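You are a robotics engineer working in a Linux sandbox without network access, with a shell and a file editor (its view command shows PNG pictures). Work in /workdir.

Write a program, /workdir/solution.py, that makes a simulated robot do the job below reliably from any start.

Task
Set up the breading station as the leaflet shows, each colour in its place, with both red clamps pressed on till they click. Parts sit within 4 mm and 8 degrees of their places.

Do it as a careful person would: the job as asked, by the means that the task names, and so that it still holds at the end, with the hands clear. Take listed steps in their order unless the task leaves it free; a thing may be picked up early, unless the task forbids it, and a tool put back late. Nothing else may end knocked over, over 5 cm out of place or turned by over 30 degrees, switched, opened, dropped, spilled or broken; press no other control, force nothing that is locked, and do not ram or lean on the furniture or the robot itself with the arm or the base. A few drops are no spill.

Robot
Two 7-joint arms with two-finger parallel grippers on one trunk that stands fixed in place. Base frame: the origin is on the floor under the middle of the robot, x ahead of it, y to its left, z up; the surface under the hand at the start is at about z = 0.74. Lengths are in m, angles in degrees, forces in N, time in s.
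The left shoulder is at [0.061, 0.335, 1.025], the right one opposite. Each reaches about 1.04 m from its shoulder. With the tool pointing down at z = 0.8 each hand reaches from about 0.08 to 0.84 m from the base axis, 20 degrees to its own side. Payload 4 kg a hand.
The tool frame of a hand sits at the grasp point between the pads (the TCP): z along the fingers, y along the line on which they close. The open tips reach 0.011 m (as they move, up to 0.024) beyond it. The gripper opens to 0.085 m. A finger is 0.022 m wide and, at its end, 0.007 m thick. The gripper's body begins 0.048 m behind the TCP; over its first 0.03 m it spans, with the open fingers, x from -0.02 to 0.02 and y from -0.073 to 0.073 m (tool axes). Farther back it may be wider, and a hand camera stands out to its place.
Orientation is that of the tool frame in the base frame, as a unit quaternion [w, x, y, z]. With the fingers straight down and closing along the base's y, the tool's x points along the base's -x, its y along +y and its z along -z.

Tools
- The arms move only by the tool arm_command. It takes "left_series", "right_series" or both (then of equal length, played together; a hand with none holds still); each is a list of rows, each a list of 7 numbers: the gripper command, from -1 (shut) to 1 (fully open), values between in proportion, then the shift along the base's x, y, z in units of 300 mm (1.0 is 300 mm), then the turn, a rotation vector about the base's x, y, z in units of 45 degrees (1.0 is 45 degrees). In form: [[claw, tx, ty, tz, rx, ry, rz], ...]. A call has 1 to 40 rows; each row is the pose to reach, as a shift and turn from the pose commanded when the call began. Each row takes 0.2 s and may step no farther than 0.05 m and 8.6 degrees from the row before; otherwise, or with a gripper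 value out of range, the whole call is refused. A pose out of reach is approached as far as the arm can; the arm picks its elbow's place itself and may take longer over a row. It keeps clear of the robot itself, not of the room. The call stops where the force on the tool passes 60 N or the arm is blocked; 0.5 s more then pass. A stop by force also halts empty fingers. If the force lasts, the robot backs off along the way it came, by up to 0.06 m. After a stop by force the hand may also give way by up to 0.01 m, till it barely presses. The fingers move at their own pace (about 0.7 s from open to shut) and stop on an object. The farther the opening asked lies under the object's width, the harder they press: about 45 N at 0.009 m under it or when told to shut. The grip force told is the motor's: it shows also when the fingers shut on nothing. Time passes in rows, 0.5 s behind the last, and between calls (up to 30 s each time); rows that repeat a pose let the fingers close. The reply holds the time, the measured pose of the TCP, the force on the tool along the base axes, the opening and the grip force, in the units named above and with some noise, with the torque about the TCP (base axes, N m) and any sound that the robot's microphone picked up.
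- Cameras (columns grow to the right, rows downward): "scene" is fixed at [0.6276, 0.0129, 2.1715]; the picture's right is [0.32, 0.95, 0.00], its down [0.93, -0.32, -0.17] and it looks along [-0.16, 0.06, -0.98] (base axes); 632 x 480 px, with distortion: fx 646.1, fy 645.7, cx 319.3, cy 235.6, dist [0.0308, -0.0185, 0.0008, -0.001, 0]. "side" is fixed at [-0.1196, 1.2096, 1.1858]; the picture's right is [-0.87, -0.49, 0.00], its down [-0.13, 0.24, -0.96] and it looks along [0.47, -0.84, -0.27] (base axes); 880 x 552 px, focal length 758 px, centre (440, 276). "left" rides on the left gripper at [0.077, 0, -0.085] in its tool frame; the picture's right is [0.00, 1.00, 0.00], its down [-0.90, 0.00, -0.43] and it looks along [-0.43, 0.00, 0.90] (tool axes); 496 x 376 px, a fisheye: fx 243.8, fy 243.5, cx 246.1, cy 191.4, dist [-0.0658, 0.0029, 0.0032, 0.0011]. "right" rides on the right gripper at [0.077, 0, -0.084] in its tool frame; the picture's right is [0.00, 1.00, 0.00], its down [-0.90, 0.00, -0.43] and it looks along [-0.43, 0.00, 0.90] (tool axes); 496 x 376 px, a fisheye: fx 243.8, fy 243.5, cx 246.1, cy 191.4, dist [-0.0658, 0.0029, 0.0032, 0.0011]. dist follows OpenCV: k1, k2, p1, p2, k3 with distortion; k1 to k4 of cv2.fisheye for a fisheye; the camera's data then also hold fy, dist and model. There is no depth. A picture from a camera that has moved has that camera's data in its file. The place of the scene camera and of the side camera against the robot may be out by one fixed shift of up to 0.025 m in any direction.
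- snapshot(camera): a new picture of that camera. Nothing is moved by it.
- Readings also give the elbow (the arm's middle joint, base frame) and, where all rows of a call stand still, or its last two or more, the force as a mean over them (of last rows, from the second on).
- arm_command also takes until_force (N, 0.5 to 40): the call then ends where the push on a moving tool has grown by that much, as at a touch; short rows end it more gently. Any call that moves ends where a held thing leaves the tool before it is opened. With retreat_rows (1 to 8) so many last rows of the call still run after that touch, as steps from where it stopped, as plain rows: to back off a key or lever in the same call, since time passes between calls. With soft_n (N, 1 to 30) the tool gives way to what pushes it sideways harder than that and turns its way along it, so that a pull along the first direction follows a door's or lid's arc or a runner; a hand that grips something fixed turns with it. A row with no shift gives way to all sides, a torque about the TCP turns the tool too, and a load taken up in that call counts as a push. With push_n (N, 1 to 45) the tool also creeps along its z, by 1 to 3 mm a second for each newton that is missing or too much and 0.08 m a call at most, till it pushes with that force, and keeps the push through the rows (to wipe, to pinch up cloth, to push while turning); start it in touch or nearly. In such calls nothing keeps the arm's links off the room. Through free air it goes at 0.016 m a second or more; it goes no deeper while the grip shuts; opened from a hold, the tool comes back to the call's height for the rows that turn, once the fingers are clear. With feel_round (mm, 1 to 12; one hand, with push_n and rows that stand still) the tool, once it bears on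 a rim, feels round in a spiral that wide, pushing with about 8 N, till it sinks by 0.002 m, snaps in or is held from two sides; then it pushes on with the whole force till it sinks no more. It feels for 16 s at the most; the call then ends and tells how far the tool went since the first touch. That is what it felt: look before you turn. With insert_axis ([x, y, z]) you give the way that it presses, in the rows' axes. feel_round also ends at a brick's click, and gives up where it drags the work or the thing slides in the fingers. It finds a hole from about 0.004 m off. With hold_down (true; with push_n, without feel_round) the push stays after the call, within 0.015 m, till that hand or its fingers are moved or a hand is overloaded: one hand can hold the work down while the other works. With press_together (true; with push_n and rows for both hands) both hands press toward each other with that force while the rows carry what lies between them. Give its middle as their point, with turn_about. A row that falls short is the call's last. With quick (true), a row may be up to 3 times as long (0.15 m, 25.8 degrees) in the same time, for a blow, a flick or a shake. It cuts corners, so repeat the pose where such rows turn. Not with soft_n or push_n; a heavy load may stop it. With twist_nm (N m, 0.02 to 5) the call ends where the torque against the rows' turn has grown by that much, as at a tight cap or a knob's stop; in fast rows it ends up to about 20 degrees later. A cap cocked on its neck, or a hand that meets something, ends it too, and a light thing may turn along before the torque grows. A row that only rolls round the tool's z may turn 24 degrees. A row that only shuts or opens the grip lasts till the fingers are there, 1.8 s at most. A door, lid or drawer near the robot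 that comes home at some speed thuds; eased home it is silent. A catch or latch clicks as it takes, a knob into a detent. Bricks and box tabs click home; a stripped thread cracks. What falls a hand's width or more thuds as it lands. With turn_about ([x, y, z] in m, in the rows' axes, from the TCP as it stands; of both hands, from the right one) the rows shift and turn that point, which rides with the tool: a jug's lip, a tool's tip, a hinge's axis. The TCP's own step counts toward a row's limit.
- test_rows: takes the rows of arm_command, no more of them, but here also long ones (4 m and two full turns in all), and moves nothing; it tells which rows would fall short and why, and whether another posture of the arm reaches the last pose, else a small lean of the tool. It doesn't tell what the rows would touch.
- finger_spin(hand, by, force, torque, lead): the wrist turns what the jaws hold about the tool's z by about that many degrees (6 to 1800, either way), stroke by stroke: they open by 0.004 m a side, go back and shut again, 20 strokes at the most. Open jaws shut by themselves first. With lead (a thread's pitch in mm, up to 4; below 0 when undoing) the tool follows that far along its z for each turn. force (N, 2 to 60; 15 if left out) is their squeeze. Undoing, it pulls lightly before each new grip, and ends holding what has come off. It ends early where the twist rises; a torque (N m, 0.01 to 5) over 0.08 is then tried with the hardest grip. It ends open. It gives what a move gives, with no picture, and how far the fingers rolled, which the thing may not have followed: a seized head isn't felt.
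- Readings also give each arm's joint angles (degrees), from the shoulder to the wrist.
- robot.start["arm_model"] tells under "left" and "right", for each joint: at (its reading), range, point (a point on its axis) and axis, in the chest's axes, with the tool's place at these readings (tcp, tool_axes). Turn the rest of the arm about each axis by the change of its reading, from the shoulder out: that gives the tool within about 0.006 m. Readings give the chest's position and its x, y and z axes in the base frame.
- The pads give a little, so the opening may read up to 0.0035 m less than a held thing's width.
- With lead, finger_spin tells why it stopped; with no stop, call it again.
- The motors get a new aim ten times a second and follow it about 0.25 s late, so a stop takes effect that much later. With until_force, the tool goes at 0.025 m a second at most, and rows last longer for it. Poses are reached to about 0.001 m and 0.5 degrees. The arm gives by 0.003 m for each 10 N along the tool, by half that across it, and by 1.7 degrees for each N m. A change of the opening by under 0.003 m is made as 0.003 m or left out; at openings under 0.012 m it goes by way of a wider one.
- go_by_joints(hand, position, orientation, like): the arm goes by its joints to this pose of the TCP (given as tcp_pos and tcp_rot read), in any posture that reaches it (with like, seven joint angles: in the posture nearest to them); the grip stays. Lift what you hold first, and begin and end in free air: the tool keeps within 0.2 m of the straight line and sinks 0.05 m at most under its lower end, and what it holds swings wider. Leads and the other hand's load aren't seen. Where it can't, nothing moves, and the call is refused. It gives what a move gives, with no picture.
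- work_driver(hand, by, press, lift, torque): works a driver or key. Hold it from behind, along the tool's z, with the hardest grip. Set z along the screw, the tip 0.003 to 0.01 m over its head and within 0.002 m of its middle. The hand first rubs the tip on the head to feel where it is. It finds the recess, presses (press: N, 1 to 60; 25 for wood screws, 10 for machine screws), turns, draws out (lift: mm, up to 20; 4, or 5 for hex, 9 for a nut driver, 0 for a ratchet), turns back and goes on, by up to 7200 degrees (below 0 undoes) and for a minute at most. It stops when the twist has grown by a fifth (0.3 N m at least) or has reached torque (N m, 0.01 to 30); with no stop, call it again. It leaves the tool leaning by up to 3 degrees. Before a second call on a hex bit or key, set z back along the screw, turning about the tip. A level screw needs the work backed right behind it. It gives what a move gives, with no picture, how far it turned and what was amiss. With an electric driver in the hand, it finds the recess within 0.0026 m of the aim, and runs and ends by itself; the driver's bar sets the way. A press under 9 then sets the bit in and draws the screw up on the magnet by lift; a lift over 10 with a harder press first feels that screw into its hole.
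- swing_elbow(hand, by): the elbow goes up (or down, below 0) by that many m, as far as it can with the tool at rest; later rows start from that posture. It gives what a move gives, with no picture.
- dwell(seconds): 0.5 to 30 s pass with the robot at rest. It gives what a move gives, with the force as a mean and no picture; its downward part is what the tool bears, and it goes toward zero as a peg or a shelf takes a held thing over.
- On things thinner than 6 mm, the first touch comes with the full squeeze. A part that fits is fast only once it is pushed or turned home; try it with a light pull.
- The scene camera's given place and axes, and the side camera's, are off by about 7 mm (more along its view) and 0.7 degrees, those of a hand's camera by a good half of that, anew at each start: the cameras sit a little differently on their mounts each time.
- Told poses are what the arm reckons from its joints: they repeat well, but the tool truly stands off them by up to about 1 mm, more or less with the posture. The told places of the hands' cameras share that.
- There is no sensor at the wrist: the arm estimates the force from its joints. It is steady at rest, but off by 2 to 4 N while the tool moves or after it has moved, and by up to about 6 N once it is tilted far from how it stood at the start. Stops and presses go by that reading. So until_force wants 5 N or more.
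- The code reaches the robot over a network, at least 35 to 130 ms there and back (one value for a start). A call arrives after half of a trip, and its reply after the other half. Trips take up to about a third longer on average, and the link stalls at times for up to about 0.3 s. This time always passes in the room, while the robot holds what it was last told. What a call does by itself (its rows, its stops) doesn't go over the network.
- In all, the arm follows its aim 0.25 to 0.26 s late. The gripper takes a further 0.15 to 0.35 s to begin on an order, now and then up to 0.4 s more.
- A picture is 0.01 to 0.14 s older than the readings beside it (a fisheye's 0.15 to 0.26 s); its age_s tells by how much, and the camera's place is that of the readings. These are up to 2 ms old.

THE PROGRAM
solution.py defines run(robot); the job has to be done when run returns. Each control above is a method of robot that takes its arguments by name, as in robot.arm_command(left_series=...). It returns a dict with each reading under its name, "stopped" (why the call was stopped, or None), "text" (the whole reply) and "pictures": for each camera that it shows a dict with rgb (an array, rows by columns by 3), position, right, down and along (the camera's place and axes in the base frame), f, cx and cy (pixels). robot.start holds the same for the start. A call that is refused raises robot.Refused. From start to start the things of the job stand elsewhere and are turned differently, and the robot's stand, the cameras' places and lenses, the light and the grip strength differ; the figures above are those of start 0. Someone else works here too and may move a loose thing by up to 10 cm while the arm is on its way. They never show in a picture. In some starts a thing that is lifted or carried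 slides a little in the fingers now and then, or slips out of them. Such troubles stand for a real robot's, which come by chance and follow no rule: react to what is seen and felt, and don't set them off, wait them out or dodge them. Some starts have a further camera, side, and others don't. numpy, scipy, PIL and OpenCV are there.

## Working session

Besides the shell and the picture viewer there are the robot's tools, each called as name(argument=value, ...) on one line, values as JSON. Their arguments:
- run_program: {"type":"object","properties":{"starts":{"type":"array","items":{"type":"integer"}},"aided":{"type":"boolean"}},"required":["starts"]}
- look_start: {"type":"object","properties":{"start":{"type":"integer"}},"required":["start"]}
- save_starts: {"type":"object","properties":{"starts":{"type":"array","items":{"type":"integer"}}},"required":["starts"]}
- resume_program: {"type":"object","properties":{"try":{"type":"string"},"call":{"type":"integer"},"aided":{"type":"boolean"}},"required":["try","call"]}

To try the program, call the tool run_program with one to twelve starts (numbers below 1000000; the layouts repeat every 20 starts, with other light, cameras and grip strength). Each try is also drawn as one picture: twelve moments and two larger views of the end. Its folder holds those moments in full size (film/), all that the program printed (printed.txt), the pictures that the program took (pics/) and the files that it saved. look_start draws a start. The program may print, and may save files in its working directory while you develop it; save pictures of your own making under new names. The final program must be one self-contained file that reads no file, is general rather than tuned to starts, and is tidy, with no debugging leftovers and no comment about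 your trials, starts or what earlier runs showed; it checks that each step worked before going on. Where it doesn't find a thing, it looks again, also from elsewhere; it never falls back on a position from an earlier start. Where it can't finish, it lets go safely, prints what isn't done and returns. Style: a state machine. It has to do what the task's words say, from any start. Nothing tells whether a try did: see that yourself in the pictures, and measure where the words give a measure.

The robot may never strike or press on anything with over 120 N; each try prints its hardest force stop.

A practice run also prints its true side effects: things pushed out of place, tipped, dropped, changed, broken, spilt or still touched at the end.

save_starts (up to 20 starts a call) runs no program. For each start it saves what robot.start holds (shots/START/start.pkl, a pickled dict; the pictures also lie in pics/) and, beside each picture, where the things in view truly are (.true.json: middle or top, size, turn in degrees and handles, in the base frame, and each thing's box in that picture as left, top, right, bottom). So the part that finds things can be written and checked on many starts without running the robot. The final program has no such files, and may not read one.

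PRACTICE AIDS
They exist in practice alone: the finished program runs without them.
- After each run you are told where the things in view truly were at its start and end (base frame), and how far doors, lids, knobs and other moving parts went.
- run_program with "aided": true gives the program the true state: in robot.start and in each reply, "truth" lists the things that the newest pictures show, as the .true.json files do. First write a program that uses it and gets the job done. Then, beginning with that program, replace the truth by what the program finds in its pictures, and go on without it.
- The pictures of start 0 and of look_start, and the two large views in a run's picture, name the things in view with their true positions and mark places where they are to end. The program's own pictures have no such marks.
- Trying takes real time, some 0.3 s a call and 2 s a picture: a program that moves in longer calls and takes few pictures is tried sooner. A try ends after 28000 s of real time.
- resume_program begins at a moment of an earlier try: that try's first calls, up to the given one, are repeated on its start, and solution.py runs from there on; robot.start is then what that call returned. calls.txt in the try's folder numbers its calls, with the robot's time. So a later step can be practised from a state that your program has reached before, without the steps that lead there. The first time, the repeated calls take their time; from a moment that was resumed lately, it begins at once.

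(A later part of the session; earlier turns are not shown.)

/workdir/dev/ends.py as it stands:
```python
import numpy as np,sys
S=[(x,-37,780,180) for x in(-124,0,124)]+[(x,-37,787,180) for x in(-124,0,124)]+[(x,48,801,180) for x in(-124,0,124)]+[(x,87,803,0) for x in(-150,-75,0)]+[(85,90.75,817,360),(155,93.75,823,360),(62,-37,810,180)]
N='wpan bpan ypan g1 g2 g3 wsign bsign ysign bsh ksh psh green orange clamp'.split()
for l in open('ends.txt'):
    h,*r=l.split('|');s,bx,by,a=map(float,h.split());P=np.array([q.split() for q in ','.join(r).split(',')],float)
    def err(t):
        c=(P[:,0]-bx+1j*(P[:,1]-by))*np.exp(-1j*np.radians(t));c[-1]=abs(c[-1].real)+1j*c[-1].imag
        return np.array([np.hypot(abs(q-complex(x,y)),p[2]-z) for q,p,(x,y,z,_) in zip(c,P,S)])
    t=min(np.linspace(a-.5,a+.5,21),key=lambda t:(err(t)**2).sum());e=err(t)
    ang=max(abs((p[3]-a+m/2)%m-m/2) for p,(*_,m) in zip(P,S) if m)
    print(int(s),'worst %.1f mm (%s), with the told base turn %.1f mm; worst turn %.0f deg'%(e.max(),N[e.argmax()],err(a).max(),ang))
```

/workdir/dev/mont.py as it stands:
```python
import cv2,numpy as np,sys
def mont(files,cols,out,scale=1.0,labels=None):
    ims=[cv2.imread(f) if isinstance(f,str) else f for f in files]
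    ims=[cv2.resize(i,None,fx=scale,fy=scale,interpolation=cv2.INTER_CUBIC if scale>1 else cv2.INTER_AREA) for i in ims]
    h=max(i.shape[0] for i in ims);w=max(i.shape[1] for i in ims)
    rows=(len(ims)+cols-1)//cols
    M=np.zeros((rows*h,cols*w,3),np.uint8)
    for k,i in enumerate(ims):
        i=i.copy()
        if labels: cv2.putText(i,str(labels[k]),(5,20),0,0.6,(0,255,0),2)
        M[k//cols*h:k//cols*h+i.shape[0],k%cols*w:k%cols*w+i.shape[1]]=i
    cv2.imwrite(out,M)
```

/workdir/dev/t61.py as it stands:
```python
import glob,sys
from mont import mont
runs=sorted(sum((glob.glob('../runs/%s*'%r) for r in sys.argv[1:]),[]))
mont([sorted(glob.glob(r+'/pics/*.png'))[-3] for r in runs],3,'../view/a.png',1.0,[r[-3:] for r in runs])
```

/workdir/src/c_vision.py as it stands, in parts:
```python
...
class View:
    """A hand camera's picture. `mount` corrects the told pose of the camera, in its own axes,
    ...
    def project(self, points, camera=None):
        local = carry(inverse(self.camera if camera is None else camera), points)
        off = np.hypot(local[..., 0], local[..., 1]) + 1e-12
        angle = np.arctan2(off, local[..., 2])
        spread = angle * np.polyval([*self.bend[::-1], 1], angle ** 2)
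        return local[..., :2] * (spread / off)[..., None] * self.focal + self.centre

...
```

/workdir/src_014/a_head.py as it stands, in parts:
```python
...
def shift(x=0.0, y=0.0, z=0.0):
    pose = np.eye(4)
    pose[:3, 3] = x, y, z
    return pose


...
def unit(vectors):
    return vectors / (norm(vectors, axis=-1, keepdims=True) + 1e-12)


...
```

View /workdir/view/a.png

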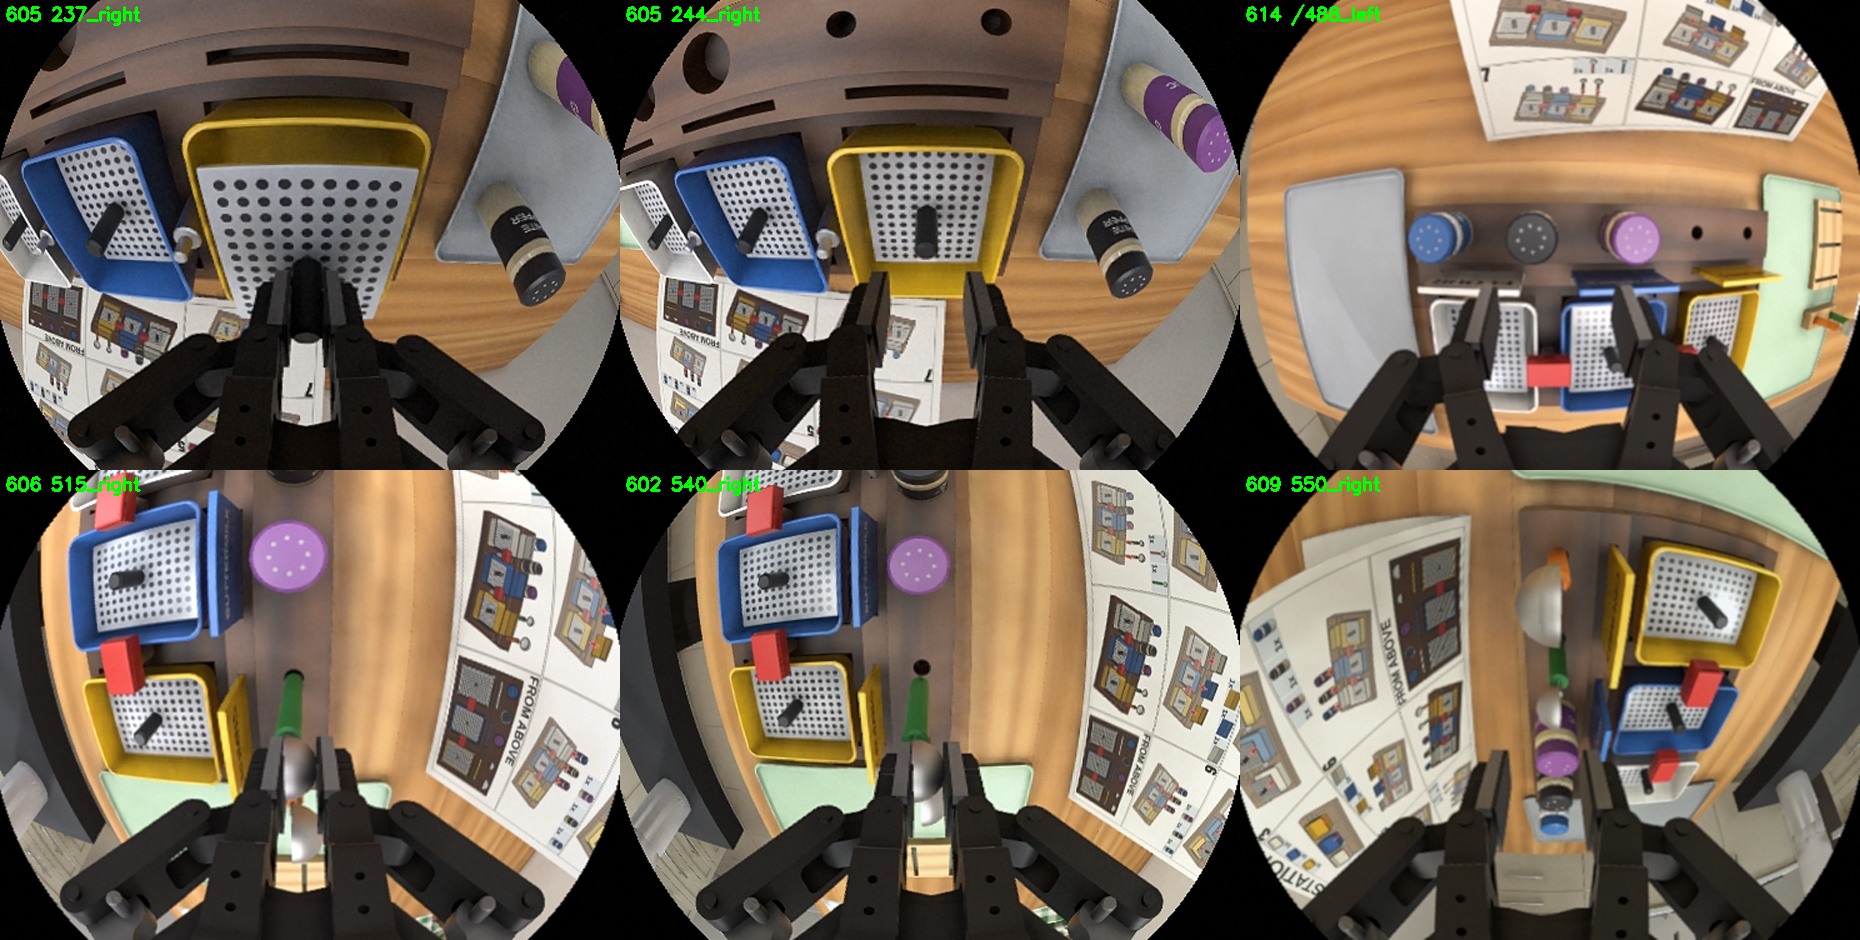

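View /workdir/view/leaf0.png

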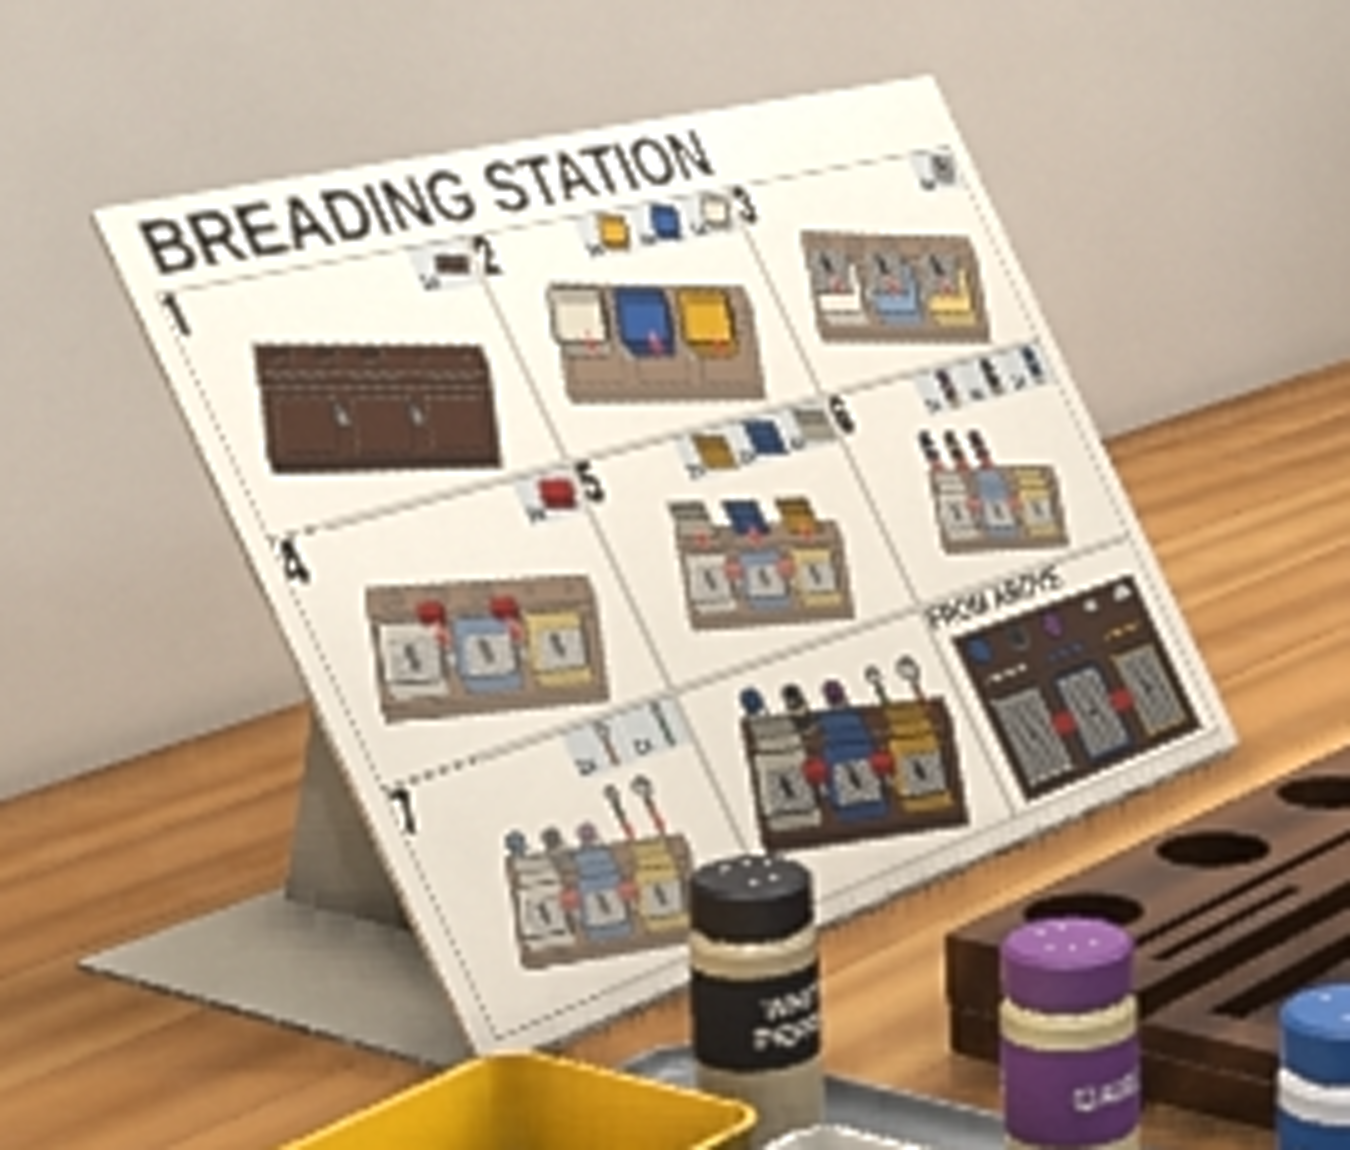

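```bash
cd /workdir/dev && for r in 002_start5 003_start0 004_start0 005_start0; do echo $r $(ls ../runs/$r/pics/*.png | wc -l); done; cat > t64.py <<'E'
from load import *
import json
rows=[]
for run,(bx,by) in (('015_start601',(.461,.047)),('015_start604',(.435,0)),('015_start602',(.489,.001)),('015_start606',(.463,-.054)),('015_start605',(.482,.003)),('015_start609',(.574,.047)),('015_start614',(.591,-.052))):
    for f in sorted(glob.glob('../runs/%s/pics/*.json'%run)):
        j=json.load(open(f))
        if len(j.get('dist',()))!=4: continue
        pt=np.array([bx+.26,by-.09,.83]);eye=np.array(j['position']);r=eye-pt;d=norm(r)
        if -unit(r)@np.array(j['along'])<0.72: continue
        rows.append(((unit(r)@np.array([-.8,0,.6]))/d,f,pt,j))
ims=[];lab=[]
for s,f,pt,j in sorted(rows,key=lambda r:-r[0])[:24:2]:
    j['rgb']=cv2.imread(f[:-4]+'png')[:,:,::-1].copy();v=View(j,shift(z=5),.08,np.eye(4),np.ones(3))
    u,w=np.meshgrid(np.linspace(-.1,.1,480),np.linspace(.08,-.08,384))
    P=pt+u[...,None]*-Y+w[...,None]*np.array([.6,0,.8]);px=v.project(P).astype(np.float32)
    ims.append(cv2.remap(j['rgb'][:,:,::-1],px[...,0],px[...,1],cv2.INTER_CUBIC));lab.append(f[17:20]+' '+f[-14:-5])
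mont(ims,4,'../view/a.png',1,lab)
E
OMP_NUM_THREADS=1 python t64.py
```

```text
002_start5 4
003_start0 8
004_start0 60
005_start0 148
```

View /workdir/view/a.png

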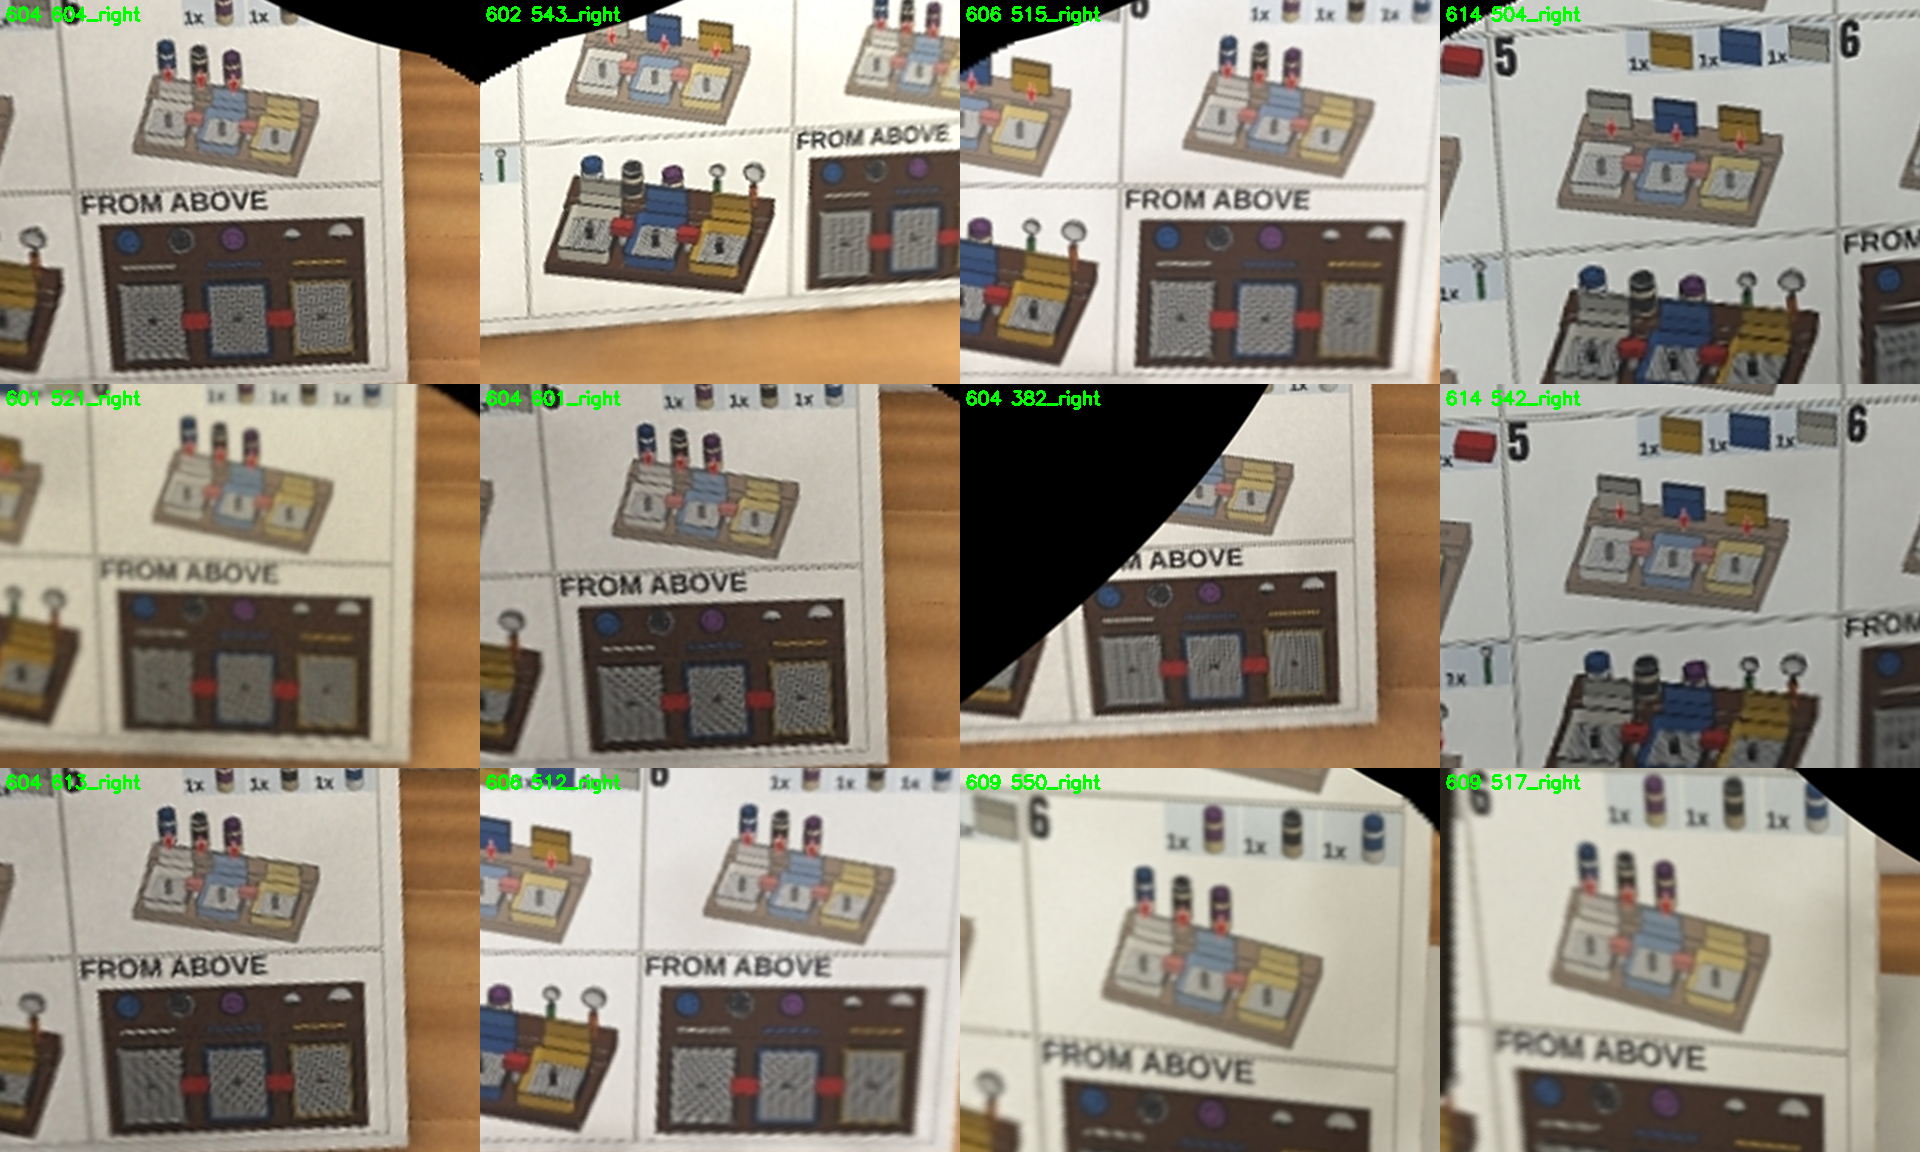

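run_program(starts=[703,707,710,711,712,713,715,718])

```text
start 703: the program ran to its end; ended at 749 s after 488 calls; force stops 0; side effects: none; picture: runs/016_start703/film.png
truly, at the start (base frame, m): breading station base middle [0.53, 0.105, 0.776], turned -91.0 degrees; white breading pan middle [0.523, 0.504, 0.764], turned -8.0 degrees; sifting grid middle [0.621, -0.16, 0.767], turned 93.0 degrees; white flour sign middle [0.598, -0.284, 0.785], turned -90.0 degrees; blue breading pan middle [0.41, 0.519, 0.764], turned -8.0 degrees; sifting grid middle [0.513, -0.17, 0.767], turned 0.0 degrees; blue buttermilk sign middle [0.653, -0.284, 0.785], turned -90.0 degrees; yellow breading pan middle [0.636, 0.489, 0.764], turned -8.0 degrees; sifting grid middle [0.399, -0.17, 0.767], turned 0.0 degrees; yellow crumbs sign middle [0.543, -0.284, 0.785], turned -90.0 degrees; blue-topped salt shaker middle [0.38, 0.413, 0.787], turned 95.0 degrees; black-topped pepper shaker middle [0.585, 0.389, 0.787], turned 5.0 degrees; purple-topped garlic shaker middle [0.508, 0.389, 0.787], turned -98.0 degrees; green measuring teaspoon middle [0.481, -0.311, 0.801], turned -90.0 degrees; orange measuring tablespoon middle [0.487, -0.258, 0.807], turned -90.0 degrees; red rim clamp middle [0.428, -0.284, 0.753], turned -90.0 degrees
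truly, at the end (base frame, m): breading station base middle [0.53, 0.105, 0.776], turned -91.0 degrees; white breading pan middle [0.495, 0.23, 0.78], turned 89.0 degrees; sifting grid middle [0.491, -0.018, 0.787], turned 89.0 degrees; white flour sign middle [0.58, 0.229, 0.801], turned -91.0 degrees; blue breading pan middle [0.492, 0.108, 0.78], turned 89.0 degrees; sifting grid middle [0.493, 0.106, 0.787], turned 89.0 degrees; blue buttermilk sign middle [0.579, 0.105, 0.801], turned -91.0 degrees; yellow breading pan middle [0.49, -0.018, 0.78], turned -91.0 degrees; sifting grid middle [0.495, 0.23, 0.787], turned 89.0 degrees; yellow crumbs sign middle [0.576, -0.019, 0.801], turned -91.0 degrees; blue-topped salt shaker middle [0.62, 0.253, 0.803], turned 94.0 degrees; black-topped pepper shaker middle [0.618, 0.178, 0.803], turned 5.0 degrees; purple-topped garlic shaker middle [0.616, 0.104, 0.803], turned -100.0 degrees; green measuring teaspoon middle [0.618, 0.018, 0.817], turned -91.0 degrees; orange measuring tablespoon middle [0.62, -0.051, 0.823], turned -91.0 degrees; red rim clamp middle [0.494, 0.168, 0.81], turned -91.0 degrees
The breading station is set up.

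start 707: the program ran to its end; ended at 761 s after 490 calls; force stops 0; side effects: none; picture: runs/016_start707/film.png
truly, at the start (base frame, m): breading station base middle [0.548, 0.051, 0.776], turned -88.0 degrees; white breading pan middle [0.517, 0.438, 0.764], turned -2.0 degrees; sifting grid middle [0.634, -0.229, 0.767], turned 0.0 degrees; white flour sign middle [0.605, -0.343, 0.785], turned -90.0 degrees; blue breading pan middle [0.404, 0.442, 0.764], turned -2.0 degrees; sifting grid middle [0.52, -0.229, 0.767], turned 0.0 degrees; blue buttermilk sign middle [0.66, -0.343, 0.785], turned -90.0 degrees; yellow breading pan middle [0.631, 0.434, 0.764], turned -2.0 degrees; sifting grid middle [0.406, -0.229, 0.767], turned 0.0 degrees; yellow crumbs sign middle [0.55, -0.343, 0.785], turned -90.0 degrees; blue-topped salt shaker middle [0.4, 0.326, 0.787], turned -92.0 degrees; black-topped pepper shaker middle [0.628, 0.319, 0.787], turned -92.0 degrees; purple-topped garlic shaker middle [0.514, 0.322, 0.787], turned -92.0 degrees; green measuring teaspoon middle [0.489, -0.37, 0.801], turned -90.0 degrees; orange measuring tablespoon middle [0.495, -0.317, 0.807], turned -90.0 degrees; red rim clamp middle [0.428, -0.318, 0.753], turned -113.0 degrees
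truly, at the end (base frame, m): breading station base middle [0.548, 0.051, 0.776], turned -88.0 degrees; white breading pan middle [0.507, 0.174, 0.78], turned -88.0 degrees; sifting grid middle [0.51, 0.05, 0.787], turned 92.0 degrees; white flour sign middle [0.593, 0.176, 0.801], turned -88.0 degrees; blue breading pan middle [0.51, 0.049, 0.78], turned 93.0 degrees; sifting grid middle [0.514, -0.075, 0.787], turned 92.0 degrees; blue buttermilk sign middle [0.595, 0.052, 0.801], turned -88.0 degrees; yellow breading pan middle [0.514, -0.074, 0.78], turned 92.0 degrees; sifting grid middle [0.506, 0.174, 0.787], turned 92.0 degrees; yellow crumbs sign middle [0.599, -0.072, 0.801], turned -88.0 degrees; blue-topped salt shaker middle [0.629, 0.203, 0.803], turned -90.0 degrees; black-topped pepper shaker middle [0.631, 0.129, 0.803], turned -88.0 degrees; purple-topped garlic shaker middle [0.634, 0.053, 0.803], turned -89.0 degrees; green measuring teaspoon middle [0.641, -0.03, 0.817], turned -88.0 degrees; orange measuring tablespoon middle [0.647, -0.101, 0.823], turned -88.0 degrees; red rim clamp middle [0.508, 0.112, 0.81], turned -88.0 degrees
The breading station is set up.

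start 710: the program ran to its end; ended at 915 s after 535 calls; force stops 0; side effects: none; picture: runs/016_start710/film.png
truly, at the start (base frame, m): breading station base middle [0.501, 0.099, 0.776], turned -91.0 degrees; white breading pan middle [0.47, 0.491, 0.764], turned 2.0 degrees; sifting grid middle [0.584, -0.179, 0.767], turned 0.0 degrees; white flour sign middle [0.555, -0.293, 0.785], turned -90.0 degrees; blue breading pan middle [0.356, 0.487, 0.764], turned 2.0 degrees; sifting grid middle [0.47, -0.179, 0.767], turned 0.0 degrees; blue buttermilk sign middle [0.61, -0.293, 0.785], turned -90.0 degrees; yellow breading pan middle [0.584, 0.495, 0.764], turned 2.0 degrees; sifting grid middle [0.356, -0.179, 0.767], turned 0.0 degrees; yellow crumbs sign middle [0.5, -0.293, 0.785], turned -90.0 degrees; blue-topped salt shaker middle [0.36, 0.371, 0.787], turned -88.0 degrees; black-topped pepper shaker middle [0.588, 0.379, 0.787], turned -88.0 degrees; purple-topped garlic shaker middle [0.499, 0.378, 0.787], turned -1.0 degrees; green measuring teaspoon middle [0.439, -0.32, 0.801], turned -90.0 degrees; orange measuring tablespoon middle [0.445, -0.267, 0.807], turned -90.0 degrees; red rim clamp middle [0.385, -0.293, 0.753], turned -90.0 degrees
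truly, at the end (base frame, m): breading station base middle [0.501, 0.099, 0.776], turned -91.0 degrees; white breading pan middle [0.467, 0.224, 0.78], turned 88.0 degrees; sifting grid middle [0.462, -0.024, 0.787], turned 89.0 degrees; white flour sign middle [0.55, 0.222, 0.801], turned -91.0 degrees; blue breading pan middle [0.465, 0.098, 0.78], turned 88.0 degrees; sifting grid middle [0.463, 0.099, 0.787], turned 89.0 degrees; blue buttermilk sign middle [0.549, 0.098, 0.801], turned -92.0 degrees; yellow breading pan middle [0.462, -0.025, 0.78], turned -91.0 degrees; sifting grid middle [0.467, 0.223, 0.787], turned 88.0 degrees; yellow crumbs sign middle [0.547, -0.027, 0.801], turned -91.0 degrees; blue-topped salt shaker middle [0.591, 0.247, 0.803], turned -95.0 degrees; black-topped pepper shaker middle [0.59, 0.172, 0.803], turned -84.0 degrees; purple-topped garlic shaker middle [0.588, 0.096, 0.803], turned 16.0 degrees; green measuring teaspoon middle [0.59, 0.011, 0.817], turned -92.0 degrees; orange measuring tablespoon middle [0.593, -0.058, 0.823], turned -90.0 degrees; red rim clamp middle [0.465, 0.161, 0.81], turned 89.0 degrees
white sign: it did not go in
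white sign: it did not go in
The breading station is set up.

start 711: the program ran to its end; ended at 859 s after 550 calls; force stops 0; side effects: none; picture: runs/016_start711/film.png
truly, at the start (base frame, m): breading station base middle [0.484, 0.05, 0.776], turned -90.0 degrees; white breading pan middle [0.461, 0.446, 0.764], turned -4.0 degrees; sifting grid middle [0.584, -0.229, 0.767], turned 0.0 degrees; white flour sign middle [0.555, -0.343, 0.785], turned -90.0 degrees; blue breading pan middle [0.348, 0.454, 0.764], turned -4.0 degrees; sifting grid middle [0.466, -0.208, 0.768], turned 95.0 degrees; blue buttermilk sign middle [0.61, -0.343, 0.785], turned -90.0 degrees; yellow breading pan middle [0.575, 0.438, 0.764], turned -4.0 degrees; sifting grid middle [0.356, -0.229, 0.767], turned 0.0 degrees; yellow crumbs sign middle [0.5, -0.343, 0.785], turned -90.0 degrees; blue-topped salt shaker middle [0.34, 0.338, 0.787], turned -94.0 degrees; black-topped pepper shaker middle [0.567, 0.323, 0.787], turned -94.0 degrees; purple-topped garlic shaker middle [0.501, 0.327, 0.787], turned -109.0 degrees; green measuring teaspoon middle [0.439, -0.37, 0.801], turned -90.0 degrees; orange measuring tablespoon middle [0.445, -0.316, 0.807], turned -90.0 degrees; red rim clamp middle [0.385, -0.343, 0.753], turned -90.0 degrees
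truly, at the end (base frame, m): breading station base middle [0.485, 0.05, 0.776], turned -90.0 degrees; white breading pan middle [0.447, 0.174, 0.78], turned 90.0 degrees; sifting grid middle [0.447, 0.051, 0.787], turned 90.0 degrees; white flour sign middle [0.53, 0.174, 0.801], turned -90.0 degrees; blue breading pan middle [0.447, 0.05, 0.78], turned 89.0 degrees; sifting grid middle [0.448, -0.074, 0.787], turned 90.0 degrees; blue buttermilk sign middle [0.532, 0.051, 0.801], turned -90.0 degrees; yellow breading pan middle [0.448, -0.074, 0.78], turned -90.0 degrees; sifting grid middle [0.447, 0.175, 0.787], turned -90.0 degrees; yellow crumbs sign middle [0.532, -0.074, 0.801], turned -90.0 degrees; blue-topped salt shaker middle [0.57, 0.2, 0.803], turned -95.0 degrees; black-topped pepper shaker middle [0.571, 0.125, 0.803], turned -91.0 degrees; purple-topped garlic shaker middle [0.571, 0.05, 0.803], turned -109.0 degrees; green measuring teaspoon middle [0.575, -0.034, 0.817], turned -89.0 degrees; orange measuring tablespoon middle [0.578, -0.104, 0.823], turned -90.0 degrees; red rim clamp middle [0.447, -0.012, 0.81], turned 90.0 degrees
orange spoon: not properly in its place
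orange spoon: not properly in its place
The breading station is set up.

start 712: the program ran to its end; ended at 928 s after 548 calls; force stops 0; side effects: none; picture: runs/016_start712/film.png
truly, at the start (base frame, m): breading station base middle [0.52, 0.098, 0.776], turned -89.0 degrees; white breading pan middle [0.53, 0.499, 0.764], turned -6.0 degrees; sifting grid middle [0.634, -0.179, 0.767], turned 0.0 degrees; white flour sign middle [0.605, -0.293, 0.785], turned -90.0 degrees; blue breading pan middle [0.416, 0.511, 0.764], turned -6.0 degrees; sifting grid middle [0.52, -0.179, 0.767], turned 0.0 degrees; blue buttermilk sign middle [0.66, -0.293, 0.785], turned -90.0 degrees; yellow breading pan middle [0.643, 0.487, 0.764], turned -6.0 degrees; sifting grid middle [0.397, -0.172, 0.768], turned 101.0 degrees; yellow crumbs sign middle [0.55, -0.293, 0.785], turned -90.0 degrees; blue-topped salt shaker middle [0.405, 0.395, 0.787], turned -96.0 degrees; black-topped pepper shaker middle [0.631, 0.372, 0.787], turned -96.0 degrees; purple-topped garlic shaker middle [0.518, 0.384, 0.787], turned -96.0 degrees; green measuring teaspoon middle [0.489, -0.32, 0.801], turned -90.0 degrees; orange measuring tablespoon middle [0.495, -0.266, 0.807], turned -90.0 degrees; red rim clamp middle [0.435, -0.293, 0.753], turned -90.0 degrees
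truly, at the end (base frame, m): breading station base middle [0.52, 0.098, 0.776], turned -89.0 degrees; white breading pan middle [0.48, 0.22, 0.78], turned -89.0 degrees; sifting grid middle [0.481, 0.097, 0.787], turned 91.0 degrees; white flour sign middle [0.565, 0.222, 0.801], turned -88.0 degrees; blue breading pan middle [0.483, 0.096, 0.78], turned 91.0 degrees; sifting grid middle [0.479, 0.22, 0.787], turned 91.0 degrees; blue buttermilk sign middle [0.567, 0.099, 0.801], turned -89.0 degrees; yellow breading pan middle [0.485, -0.027, 0.78], turned -88.0 degrees; sifting grid middle [0.486, -0.027, 0.787], turned 91.0 degrees; yellow crumbs sign middle [0.57, -0.025, 0.801], turned -89.0 degrees; blue-topped salt shaker middle [0.603, 0.249, 0.803], turned -88.0 degrees; black-topped pepper shaker middle [0.604, 0.175, 0.803], turned -90.0 degrees; purple-topped garlic shaker middle [0.606, 0.1, 0.803], turned -88.0 degrees; green measuring teaspoon middle [0.612, 0.015, 0.817], turned -89.0 degrees; orange measuring tablespoon middle [0.618, -0.055, 0.823], turned -89.0 degrees; red rim clamp middle [0.481, 0.159, 0.81], turned -88.0 degrees
yellow pan: it is not in the fingers
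clamp: it did not go in
clamp: it did not go in
The breading station is set up.

start 713: the program ran to its end; ended at 852 s after 538 calls; force stops 0; side effects: none; picture: runs/016_start713/film.png
truly, at the start (base frame, m): breading station base middle [0.439, 0.148, 0.776], turned -87.0 degrees; white breading pan middle [0.404, 0.519, 0.764], turned -1.0 degrees; sifting grid middle [0.534, -0.129, 0.767], turned 0.0 degrees; white flour sign middle [0.505, -0.243, 0.785], turned -90.0 degrees; blue breading pan middle [0.29, 0.52, 0.764], turned -1.0 degrees; sifting grid middle [0.419, -0.128, 0.767], turned 0.0 degrees; blue buttermilk sign middle [0.56, -0.243, 0.785], turned -90.0 degrees; yellow breading pan middle [0.518, 0.517, 0.764], turned -1.0 degrees; sifting grid middle [0.306, -0.129, 0.767], turned 0.0 degrees; yellow crumbs sign middle [0.45, -0.243, 0.785], turned -90.0 degrees; blue-topped salt shaker middle [0.288, 0.404, 0.787], turned -91.0 degrees; black-topped pepper shaker middle [0.486, 0.42, 0.787], turned -4.0 degrees; purple-topped garlic shaker middle [0.402, 0.403, 0.787], turned -91.0 degrees; green measuring teaspoon middle [0.389, -0.27, 0.801], turned -90.0 degrees; orange measuring tablespoon middle [0.454, -0.171, 0.763], turned 143.0 degrees; red rim clamp middle [0.335, -0.243, 0.753], turned -90.0 degrees
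truly, at the end (base frame, m): breading station base middle [0.439, 0.148, 0.776], turned -87.0 degrees; white breading pan middle [0.395, 0.269, 0.78], turned 93.0 degrees; sifting grid middle [0.394, 0.27, 0.787], turned 93.0 degrees; white flour sign middle [0.479, 0.275, 0.801], turned -86.0 degrees; blue breading pan middle [0.402, 0.146, 0.78], turned -87.0 degrees; sifting grid middle [0.409, 0.023, 0.787], turned 94.0 degrees; blue buttermilk sign middle [0.488, 0.151, 0.801], turned -87.0 degrees; yellow breading pan middle [0.409, 0.022, 0.78], turned -87.0 degrees; sifting grid middle [0.401, 0.146, 0.787], turned 93.0 degrees; yellow crumbs sign middle [0.494, 0.027, 0.801], turned -87.0 degrees; blue-topped salt shaker middle [0.517, 0.302, 0.803], turned -88.0 degrees; black-topped pepper shaker middle [0.52, 0.227, 0.803], turned -10.0 degrees; purple-topped garlic shaker middle [0.524, 0.152, 0.803], turned -149.0 degrees; green measuring teaspoon middle [0.534, 0.069, 0.817], turned -87.0 degrees; orange measuring tablespoon middle [0.542, -0.001, 0.823], turned -87.0 degrees; red rim clamp middle [0.405, 0.084, 0.81], turned -86.0 degrees
orange spoon: set down to be taken anew
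orange spoon: it has moved
orange spoon: it has moved
orange spoon: it has moved
The breading station is set up.

start 715: the program ran to its end; ended at 845 s after 502 calls; force stops 0; side effects: none; picture: runs/016_start715/film.png
truly, at the start (base frame, m): breading station base middle [0.45, 0.05, 0.776], turned -89.0 degrees; white breading pan middle [0.418, 0.424, 0.764], turned -2.0 degrees; sifting grid middle [0.537, -0.222, 0.767], turned 2.0 degrees; white flour sign middle [0.511, -0.337, 0.785], turned -88.0 degrees; blue breading pan middle [0.304, 0.427, 0.764], turned -2.0 degrees; sifting grid middle [0.423, -0.226, 0.767], turned 2.0 degrees; blue buttermilk sign middle [0.566, -0.335, 0.785], turned -88.0 degrees; yellow breading pan middle [0.532, 0.421, 0.764], turned -2.0 degrees; sifting grid middle [0.309, -0.229, 0.767], turned 2.0 degrees; yellow crumbs sign middle [0.456, -0.339, 0.785], turned -88.0 degrees; blue-topped salt shaker middle [0.29, 0.326, 0.787], turned 18.0 degrees; black-topped pepper shaker middle [0.464, 0.308, 0.787], turned 158.0 degrees; purple-topped garlic shaker middle [0.379, 0.327, 0.787], turned -90.0 degrees; green measuring teaspoon middle [0.396, -0.368, 0.801], turned -88.0 degrees; orange measuring tablespoon middle [0.4, -0.315, 0.807], turned -88.0 degrees; red rim clamp middle [0.323, -0.34, 0.753], turned -78.0 degrees
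truly, at the end (base frame, m): breading station base middle [0.45, 0.051, 0.776], turned -89.0 degrees; white breading pan middle [0.411, 0.174, 0.78], turned 91.0 degrees; sifting grid middle [0.411, 0.051, 0.787], turned 91.0 degrees; white flour sign middle [0.495, 0.175, 0.801], turned -89.0 degrees; blue breading pan middle [0.412, 0.051, 0.78], turned -89.0 degrees; sifting grid middle [0.414, -0.073, 0.787], turned 91.0 degrees; blue buttermilk sign middle [0.497, 0.052, 0.801], turned -89.0 degrees; yellow breading pan middle [0.414, -0.074, 0.78], turned -89.0 degrees; sifting grid middle [0.411, 0.175, 0.787], turned -88.0 degrees; yellow crumbs sign middle [0.499, -0.073, 0.801], turned -90.0 degrees; blue-topped salt shaker middle [0.535, 0.202, 0.803], turned 19.0 degrees; black-topped pepper shaker middle [0.536, 0.127, 0.803], turned 159.0 degrees; purple-topped garlic shaker middle [0.536, 0.051, 0.803], turned -89.0 degrees; green measuring teaspoon middle [0.541, -0.033, 0.817], turned -89.0 degrees; orange measuring tablespoon middle [0.546, -0.104, 0.823], turned -90.0 degrees; red rim clamp middle [0.413, -0.012, 0.81], turned -89.0 degrees
clamp: to be looked at anew, as no move was found
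The breading station is set up.

start 718: the program ran to its end; ended at 764 s after 494 calls; force stops 0; side effects: none; picture: runs/016_start718/film.png
truly, at the start (base frame, m): breading station base middle [0.545, 0.109, 0.776], turned -90.0 degrees; white breading pan middle [0.583, 0.512, 0.764], turned -8.0 degrees; sifting grid middle [0.684, -0.179, 0.767], turned 0.0 degrees; white flour sign middle [0.655, -0.293, 0.785], turned -90.0 degrees; blue breading pan middle [0.47, 0.527, 0.764], turned -8.0 degrees; sifting grid middle [0.561, -0.17, 0.768], turned -116.0 degrees; blue buttermilk sign middle [0.71, -0.293, 0.785], turned -90.0 degrees; yellow breading pan middle [0.696, 0.496, 0.764], turned -8.0 degrees; sifting grid middle [0.421, -0.181, 0.768], turned 13.0 degrees; yellow crumbs sign middle [0.6, -0.293, 0.785], turned -90.0 degrees; blue-topped salt shaker middle [0.454, 0.412, 0.787], turned -98.0 degrees; black-topped pepper shaker middle [0.644, 0.391, 0.787], turned 138.0 degrees; purple-topped garlic shaker middle [0.567, 0.397, 0.787], turned -98.0 degrees; green measuring teaspoon middle [0.539, -0.32, 0.801], turned -90.0 degrees; orange measuring tablespoon middle [0.545, -0.266, 0.807], turned -90.0 degrees; red rim clamp middle [0.485, -0.293, 0.753], turned -90.0 degrees
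truly, at the end (base frame, m): breading station base middle [0.545, 0.109, 0.776], turned -90.0 degrees; white breading pan middle [0.508, 0.234, 0.78], turned -90.0 degrees; sifting grid middle [0.508, 0.234, 0.787], turned 89.0 degrees; white flour sign middle [0.595, 0.233, 0.801], turned -90.0 degrees; blue breading pan middle [0.508, 0.11, 0.78], turned 90.0 degrees; sifting grid middle [0.507, 0.11, 0.787], turned -91.0 degrees; blue buttermilk sign middle [0.592, 0.109, 0.801], turned -90.0 degrees; yellow breading pan middle [0.507, -0.015, 0.78], turned 90.0 degrees; sifting grid middle [0.506, -0.014, 0.787], turned 90.0 degrees; yellow crumbs sign middle [0.591, -0.014, 0.801], turned -90.0 degrees; blue-topped salt shaker middle [0.632, 0.26, 0.803], turned -102.0 degrees; black-topped pepper shaker middle [0.631, 0.184, 0.803], turned 135.0 degrees; purple-topped garlic shaker middle [0.631, 0.109, 0.803], turned -99.0 degrees; green measuring teaspoon middle [0.635, 0.024, 0.817], turned -90.0 degrees; orange measuring tablespoon middle [0.638, -0.046, 0.823], turned -90.0 degrees; red rim clamp middle [0.508, 0.172, 0.81], turned -90.0 degrees
The breading station is set up.
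```

```bash
cd /workdir/dev && cmp ../solution.py ../runs/016_start703/solution.py && echo same && grep -q '^703' ends.txt || cat >> ends.txt <<'E'
703 530 105 -91 | 495 230 780 89, 492 108 780 89, 490 -18 780 -91 | 495 230 787 89, 493 106 787 89, 491 -18 787 89 | 580 229 801 -91, 579 105 801 -91, 576 -19 801 -91 | 620 253 803 0, 618 178 803 0, 616 104 803 0 | 618 18 817 -91, 620 -51 823 -91 | 494 168 810 -91
707 548 51 -88 | 507 174 780 -88, 510 49 780 93, 514 -74 780 92 | 506 174 787 92, 510 50 787 92, 514 -75 787 92 | 593 176 801 -88, 595 52 801 -88, 599 -72 801 -88 | 629 203 803 0, 631 129 803 0, 634 53 803 0 | 641 -30 817 -88, 647 -101 823 -88 | 508 112 810 -88
710 501 99 -91 | 467 224 780 88, 465 98 780 88, 462 -25 780 -91 | 467 223 787 88, 463 99 787 89, 462 -24 787 89 | 550 222 801 -91, 549 98 801 -92, 547 -27 801 -91 | 591 247 803 0, 590 172 803 0, 588 96 803 0 | 590 11 817 -92, 593 -58 823 -90 | 465 161 810 89
711 485 50 -90 | 447 174 780 90, 447 50 780 89, 448 -74 780 -90 | 447 175 787 -90, 447 51 787 90, 448 -74 787 90 | 530 174 801 -90, 532 51 801 -90, 532 -74 801 -90 | 570 200 803 0, 571 125 803 0, 571 50 803 0 | 575 -34 817 -89, 578 -104 823 -90 | 447 -12 810 90
712 520 98 -89 | 480 220 780 -89, 483 96 780 91, 485 -27 780 -88 | 479 220 787 91, 481 97 787 91, 486 -27 787 91 | 565 222 801 -88, 567 99 801 -89, 570 -25 801 -89 | 603 249 803 0, 604 175 803 0, 606 100 803 0 | 612 15 817 -89, 618 -55 823 -89 | 481 159 810 -88
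713 439 148 -87 | 395 269 780 93, 402 146 780 -87, 409 22 780 -87 | 394 270 787 93, 401 146 787 93, 409 23 787 94 | 479 275 801 -86, 488 151 801 -87, 494 27 801 -87 | 517 302 803 0, 520 227 803 0, 524 152 803 0 | 534 69 817 -87, 542 -1 823 -87 | 405 84 810 -86
715 450 51 -89 | 411 174 780 91, 412 51 780 -89, 414 -74 780 -89 | 411 175 787 -88, 411 51 787 91, 414 -73 787 91 | 495 175 801 -89, 497 52 801 -89, 499 -73 801 -90 | 535 202 803 0, 536 127 803 0, 536 51 803 0 | 541 -33 817 -89, 546 -104 823 -90 | 413 -12 810 -89
718 545 109 -90 | 508 234 780 -90, 508 110 780 90, 507 -15 780 90 | 508 234 787 89, 507 110 787 -91, 506 -14 787 90 | 595 233 801 -90, 592 109 801 -90, 591 -14 801 -90 | 632 260 803 0, 631 184 803 0, 631 109 803 0 | 635 24 817 -90, 638 -46 823 -90 | 508 172 810 -90
E
python ends.py | tail -8; cat > t65.py <<'E'
import glob,sys,cv2
from mont import mont
runs=sorted(glob.glob('../runs/016*'))
mont([sorted(glob.glob(r+'/film/*.png'))[-1] for r in runs],3,'../view/b.png',1.0,[r[-3:] for r in runs])
E
python t65.py; python t61.py 016
```

```text
same
703 worst 2.5 mm (bpan), with the told base turn 2.6 mm; worst turn 0 deg
707 worst 1.6 mm (ksh), with the told base turn 1.6 mm; worst turn 1 deg
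710 worst 2.0 mm (bpan), with the told base turn 1.9 mm; worst turn 1 deg
711 worst 2.6 mm (wsign), with the told base turn 3.0 mm; worst turn 1 deg
712 worst 2.0 mm (g2), with the told base turn 2.3 mm; worst turn 1 deg
713 worst 2.1 mm (psh), with the told base turn 2.0 mm; worst turn 1 deg
715 worst 2.0 mm (g2), with the told base turn 2.1 mm; worst turn 1 deg
718 worst 1.8 mm (ysign), with the told base turn 2.2 mm; worst turn 1 deg
```

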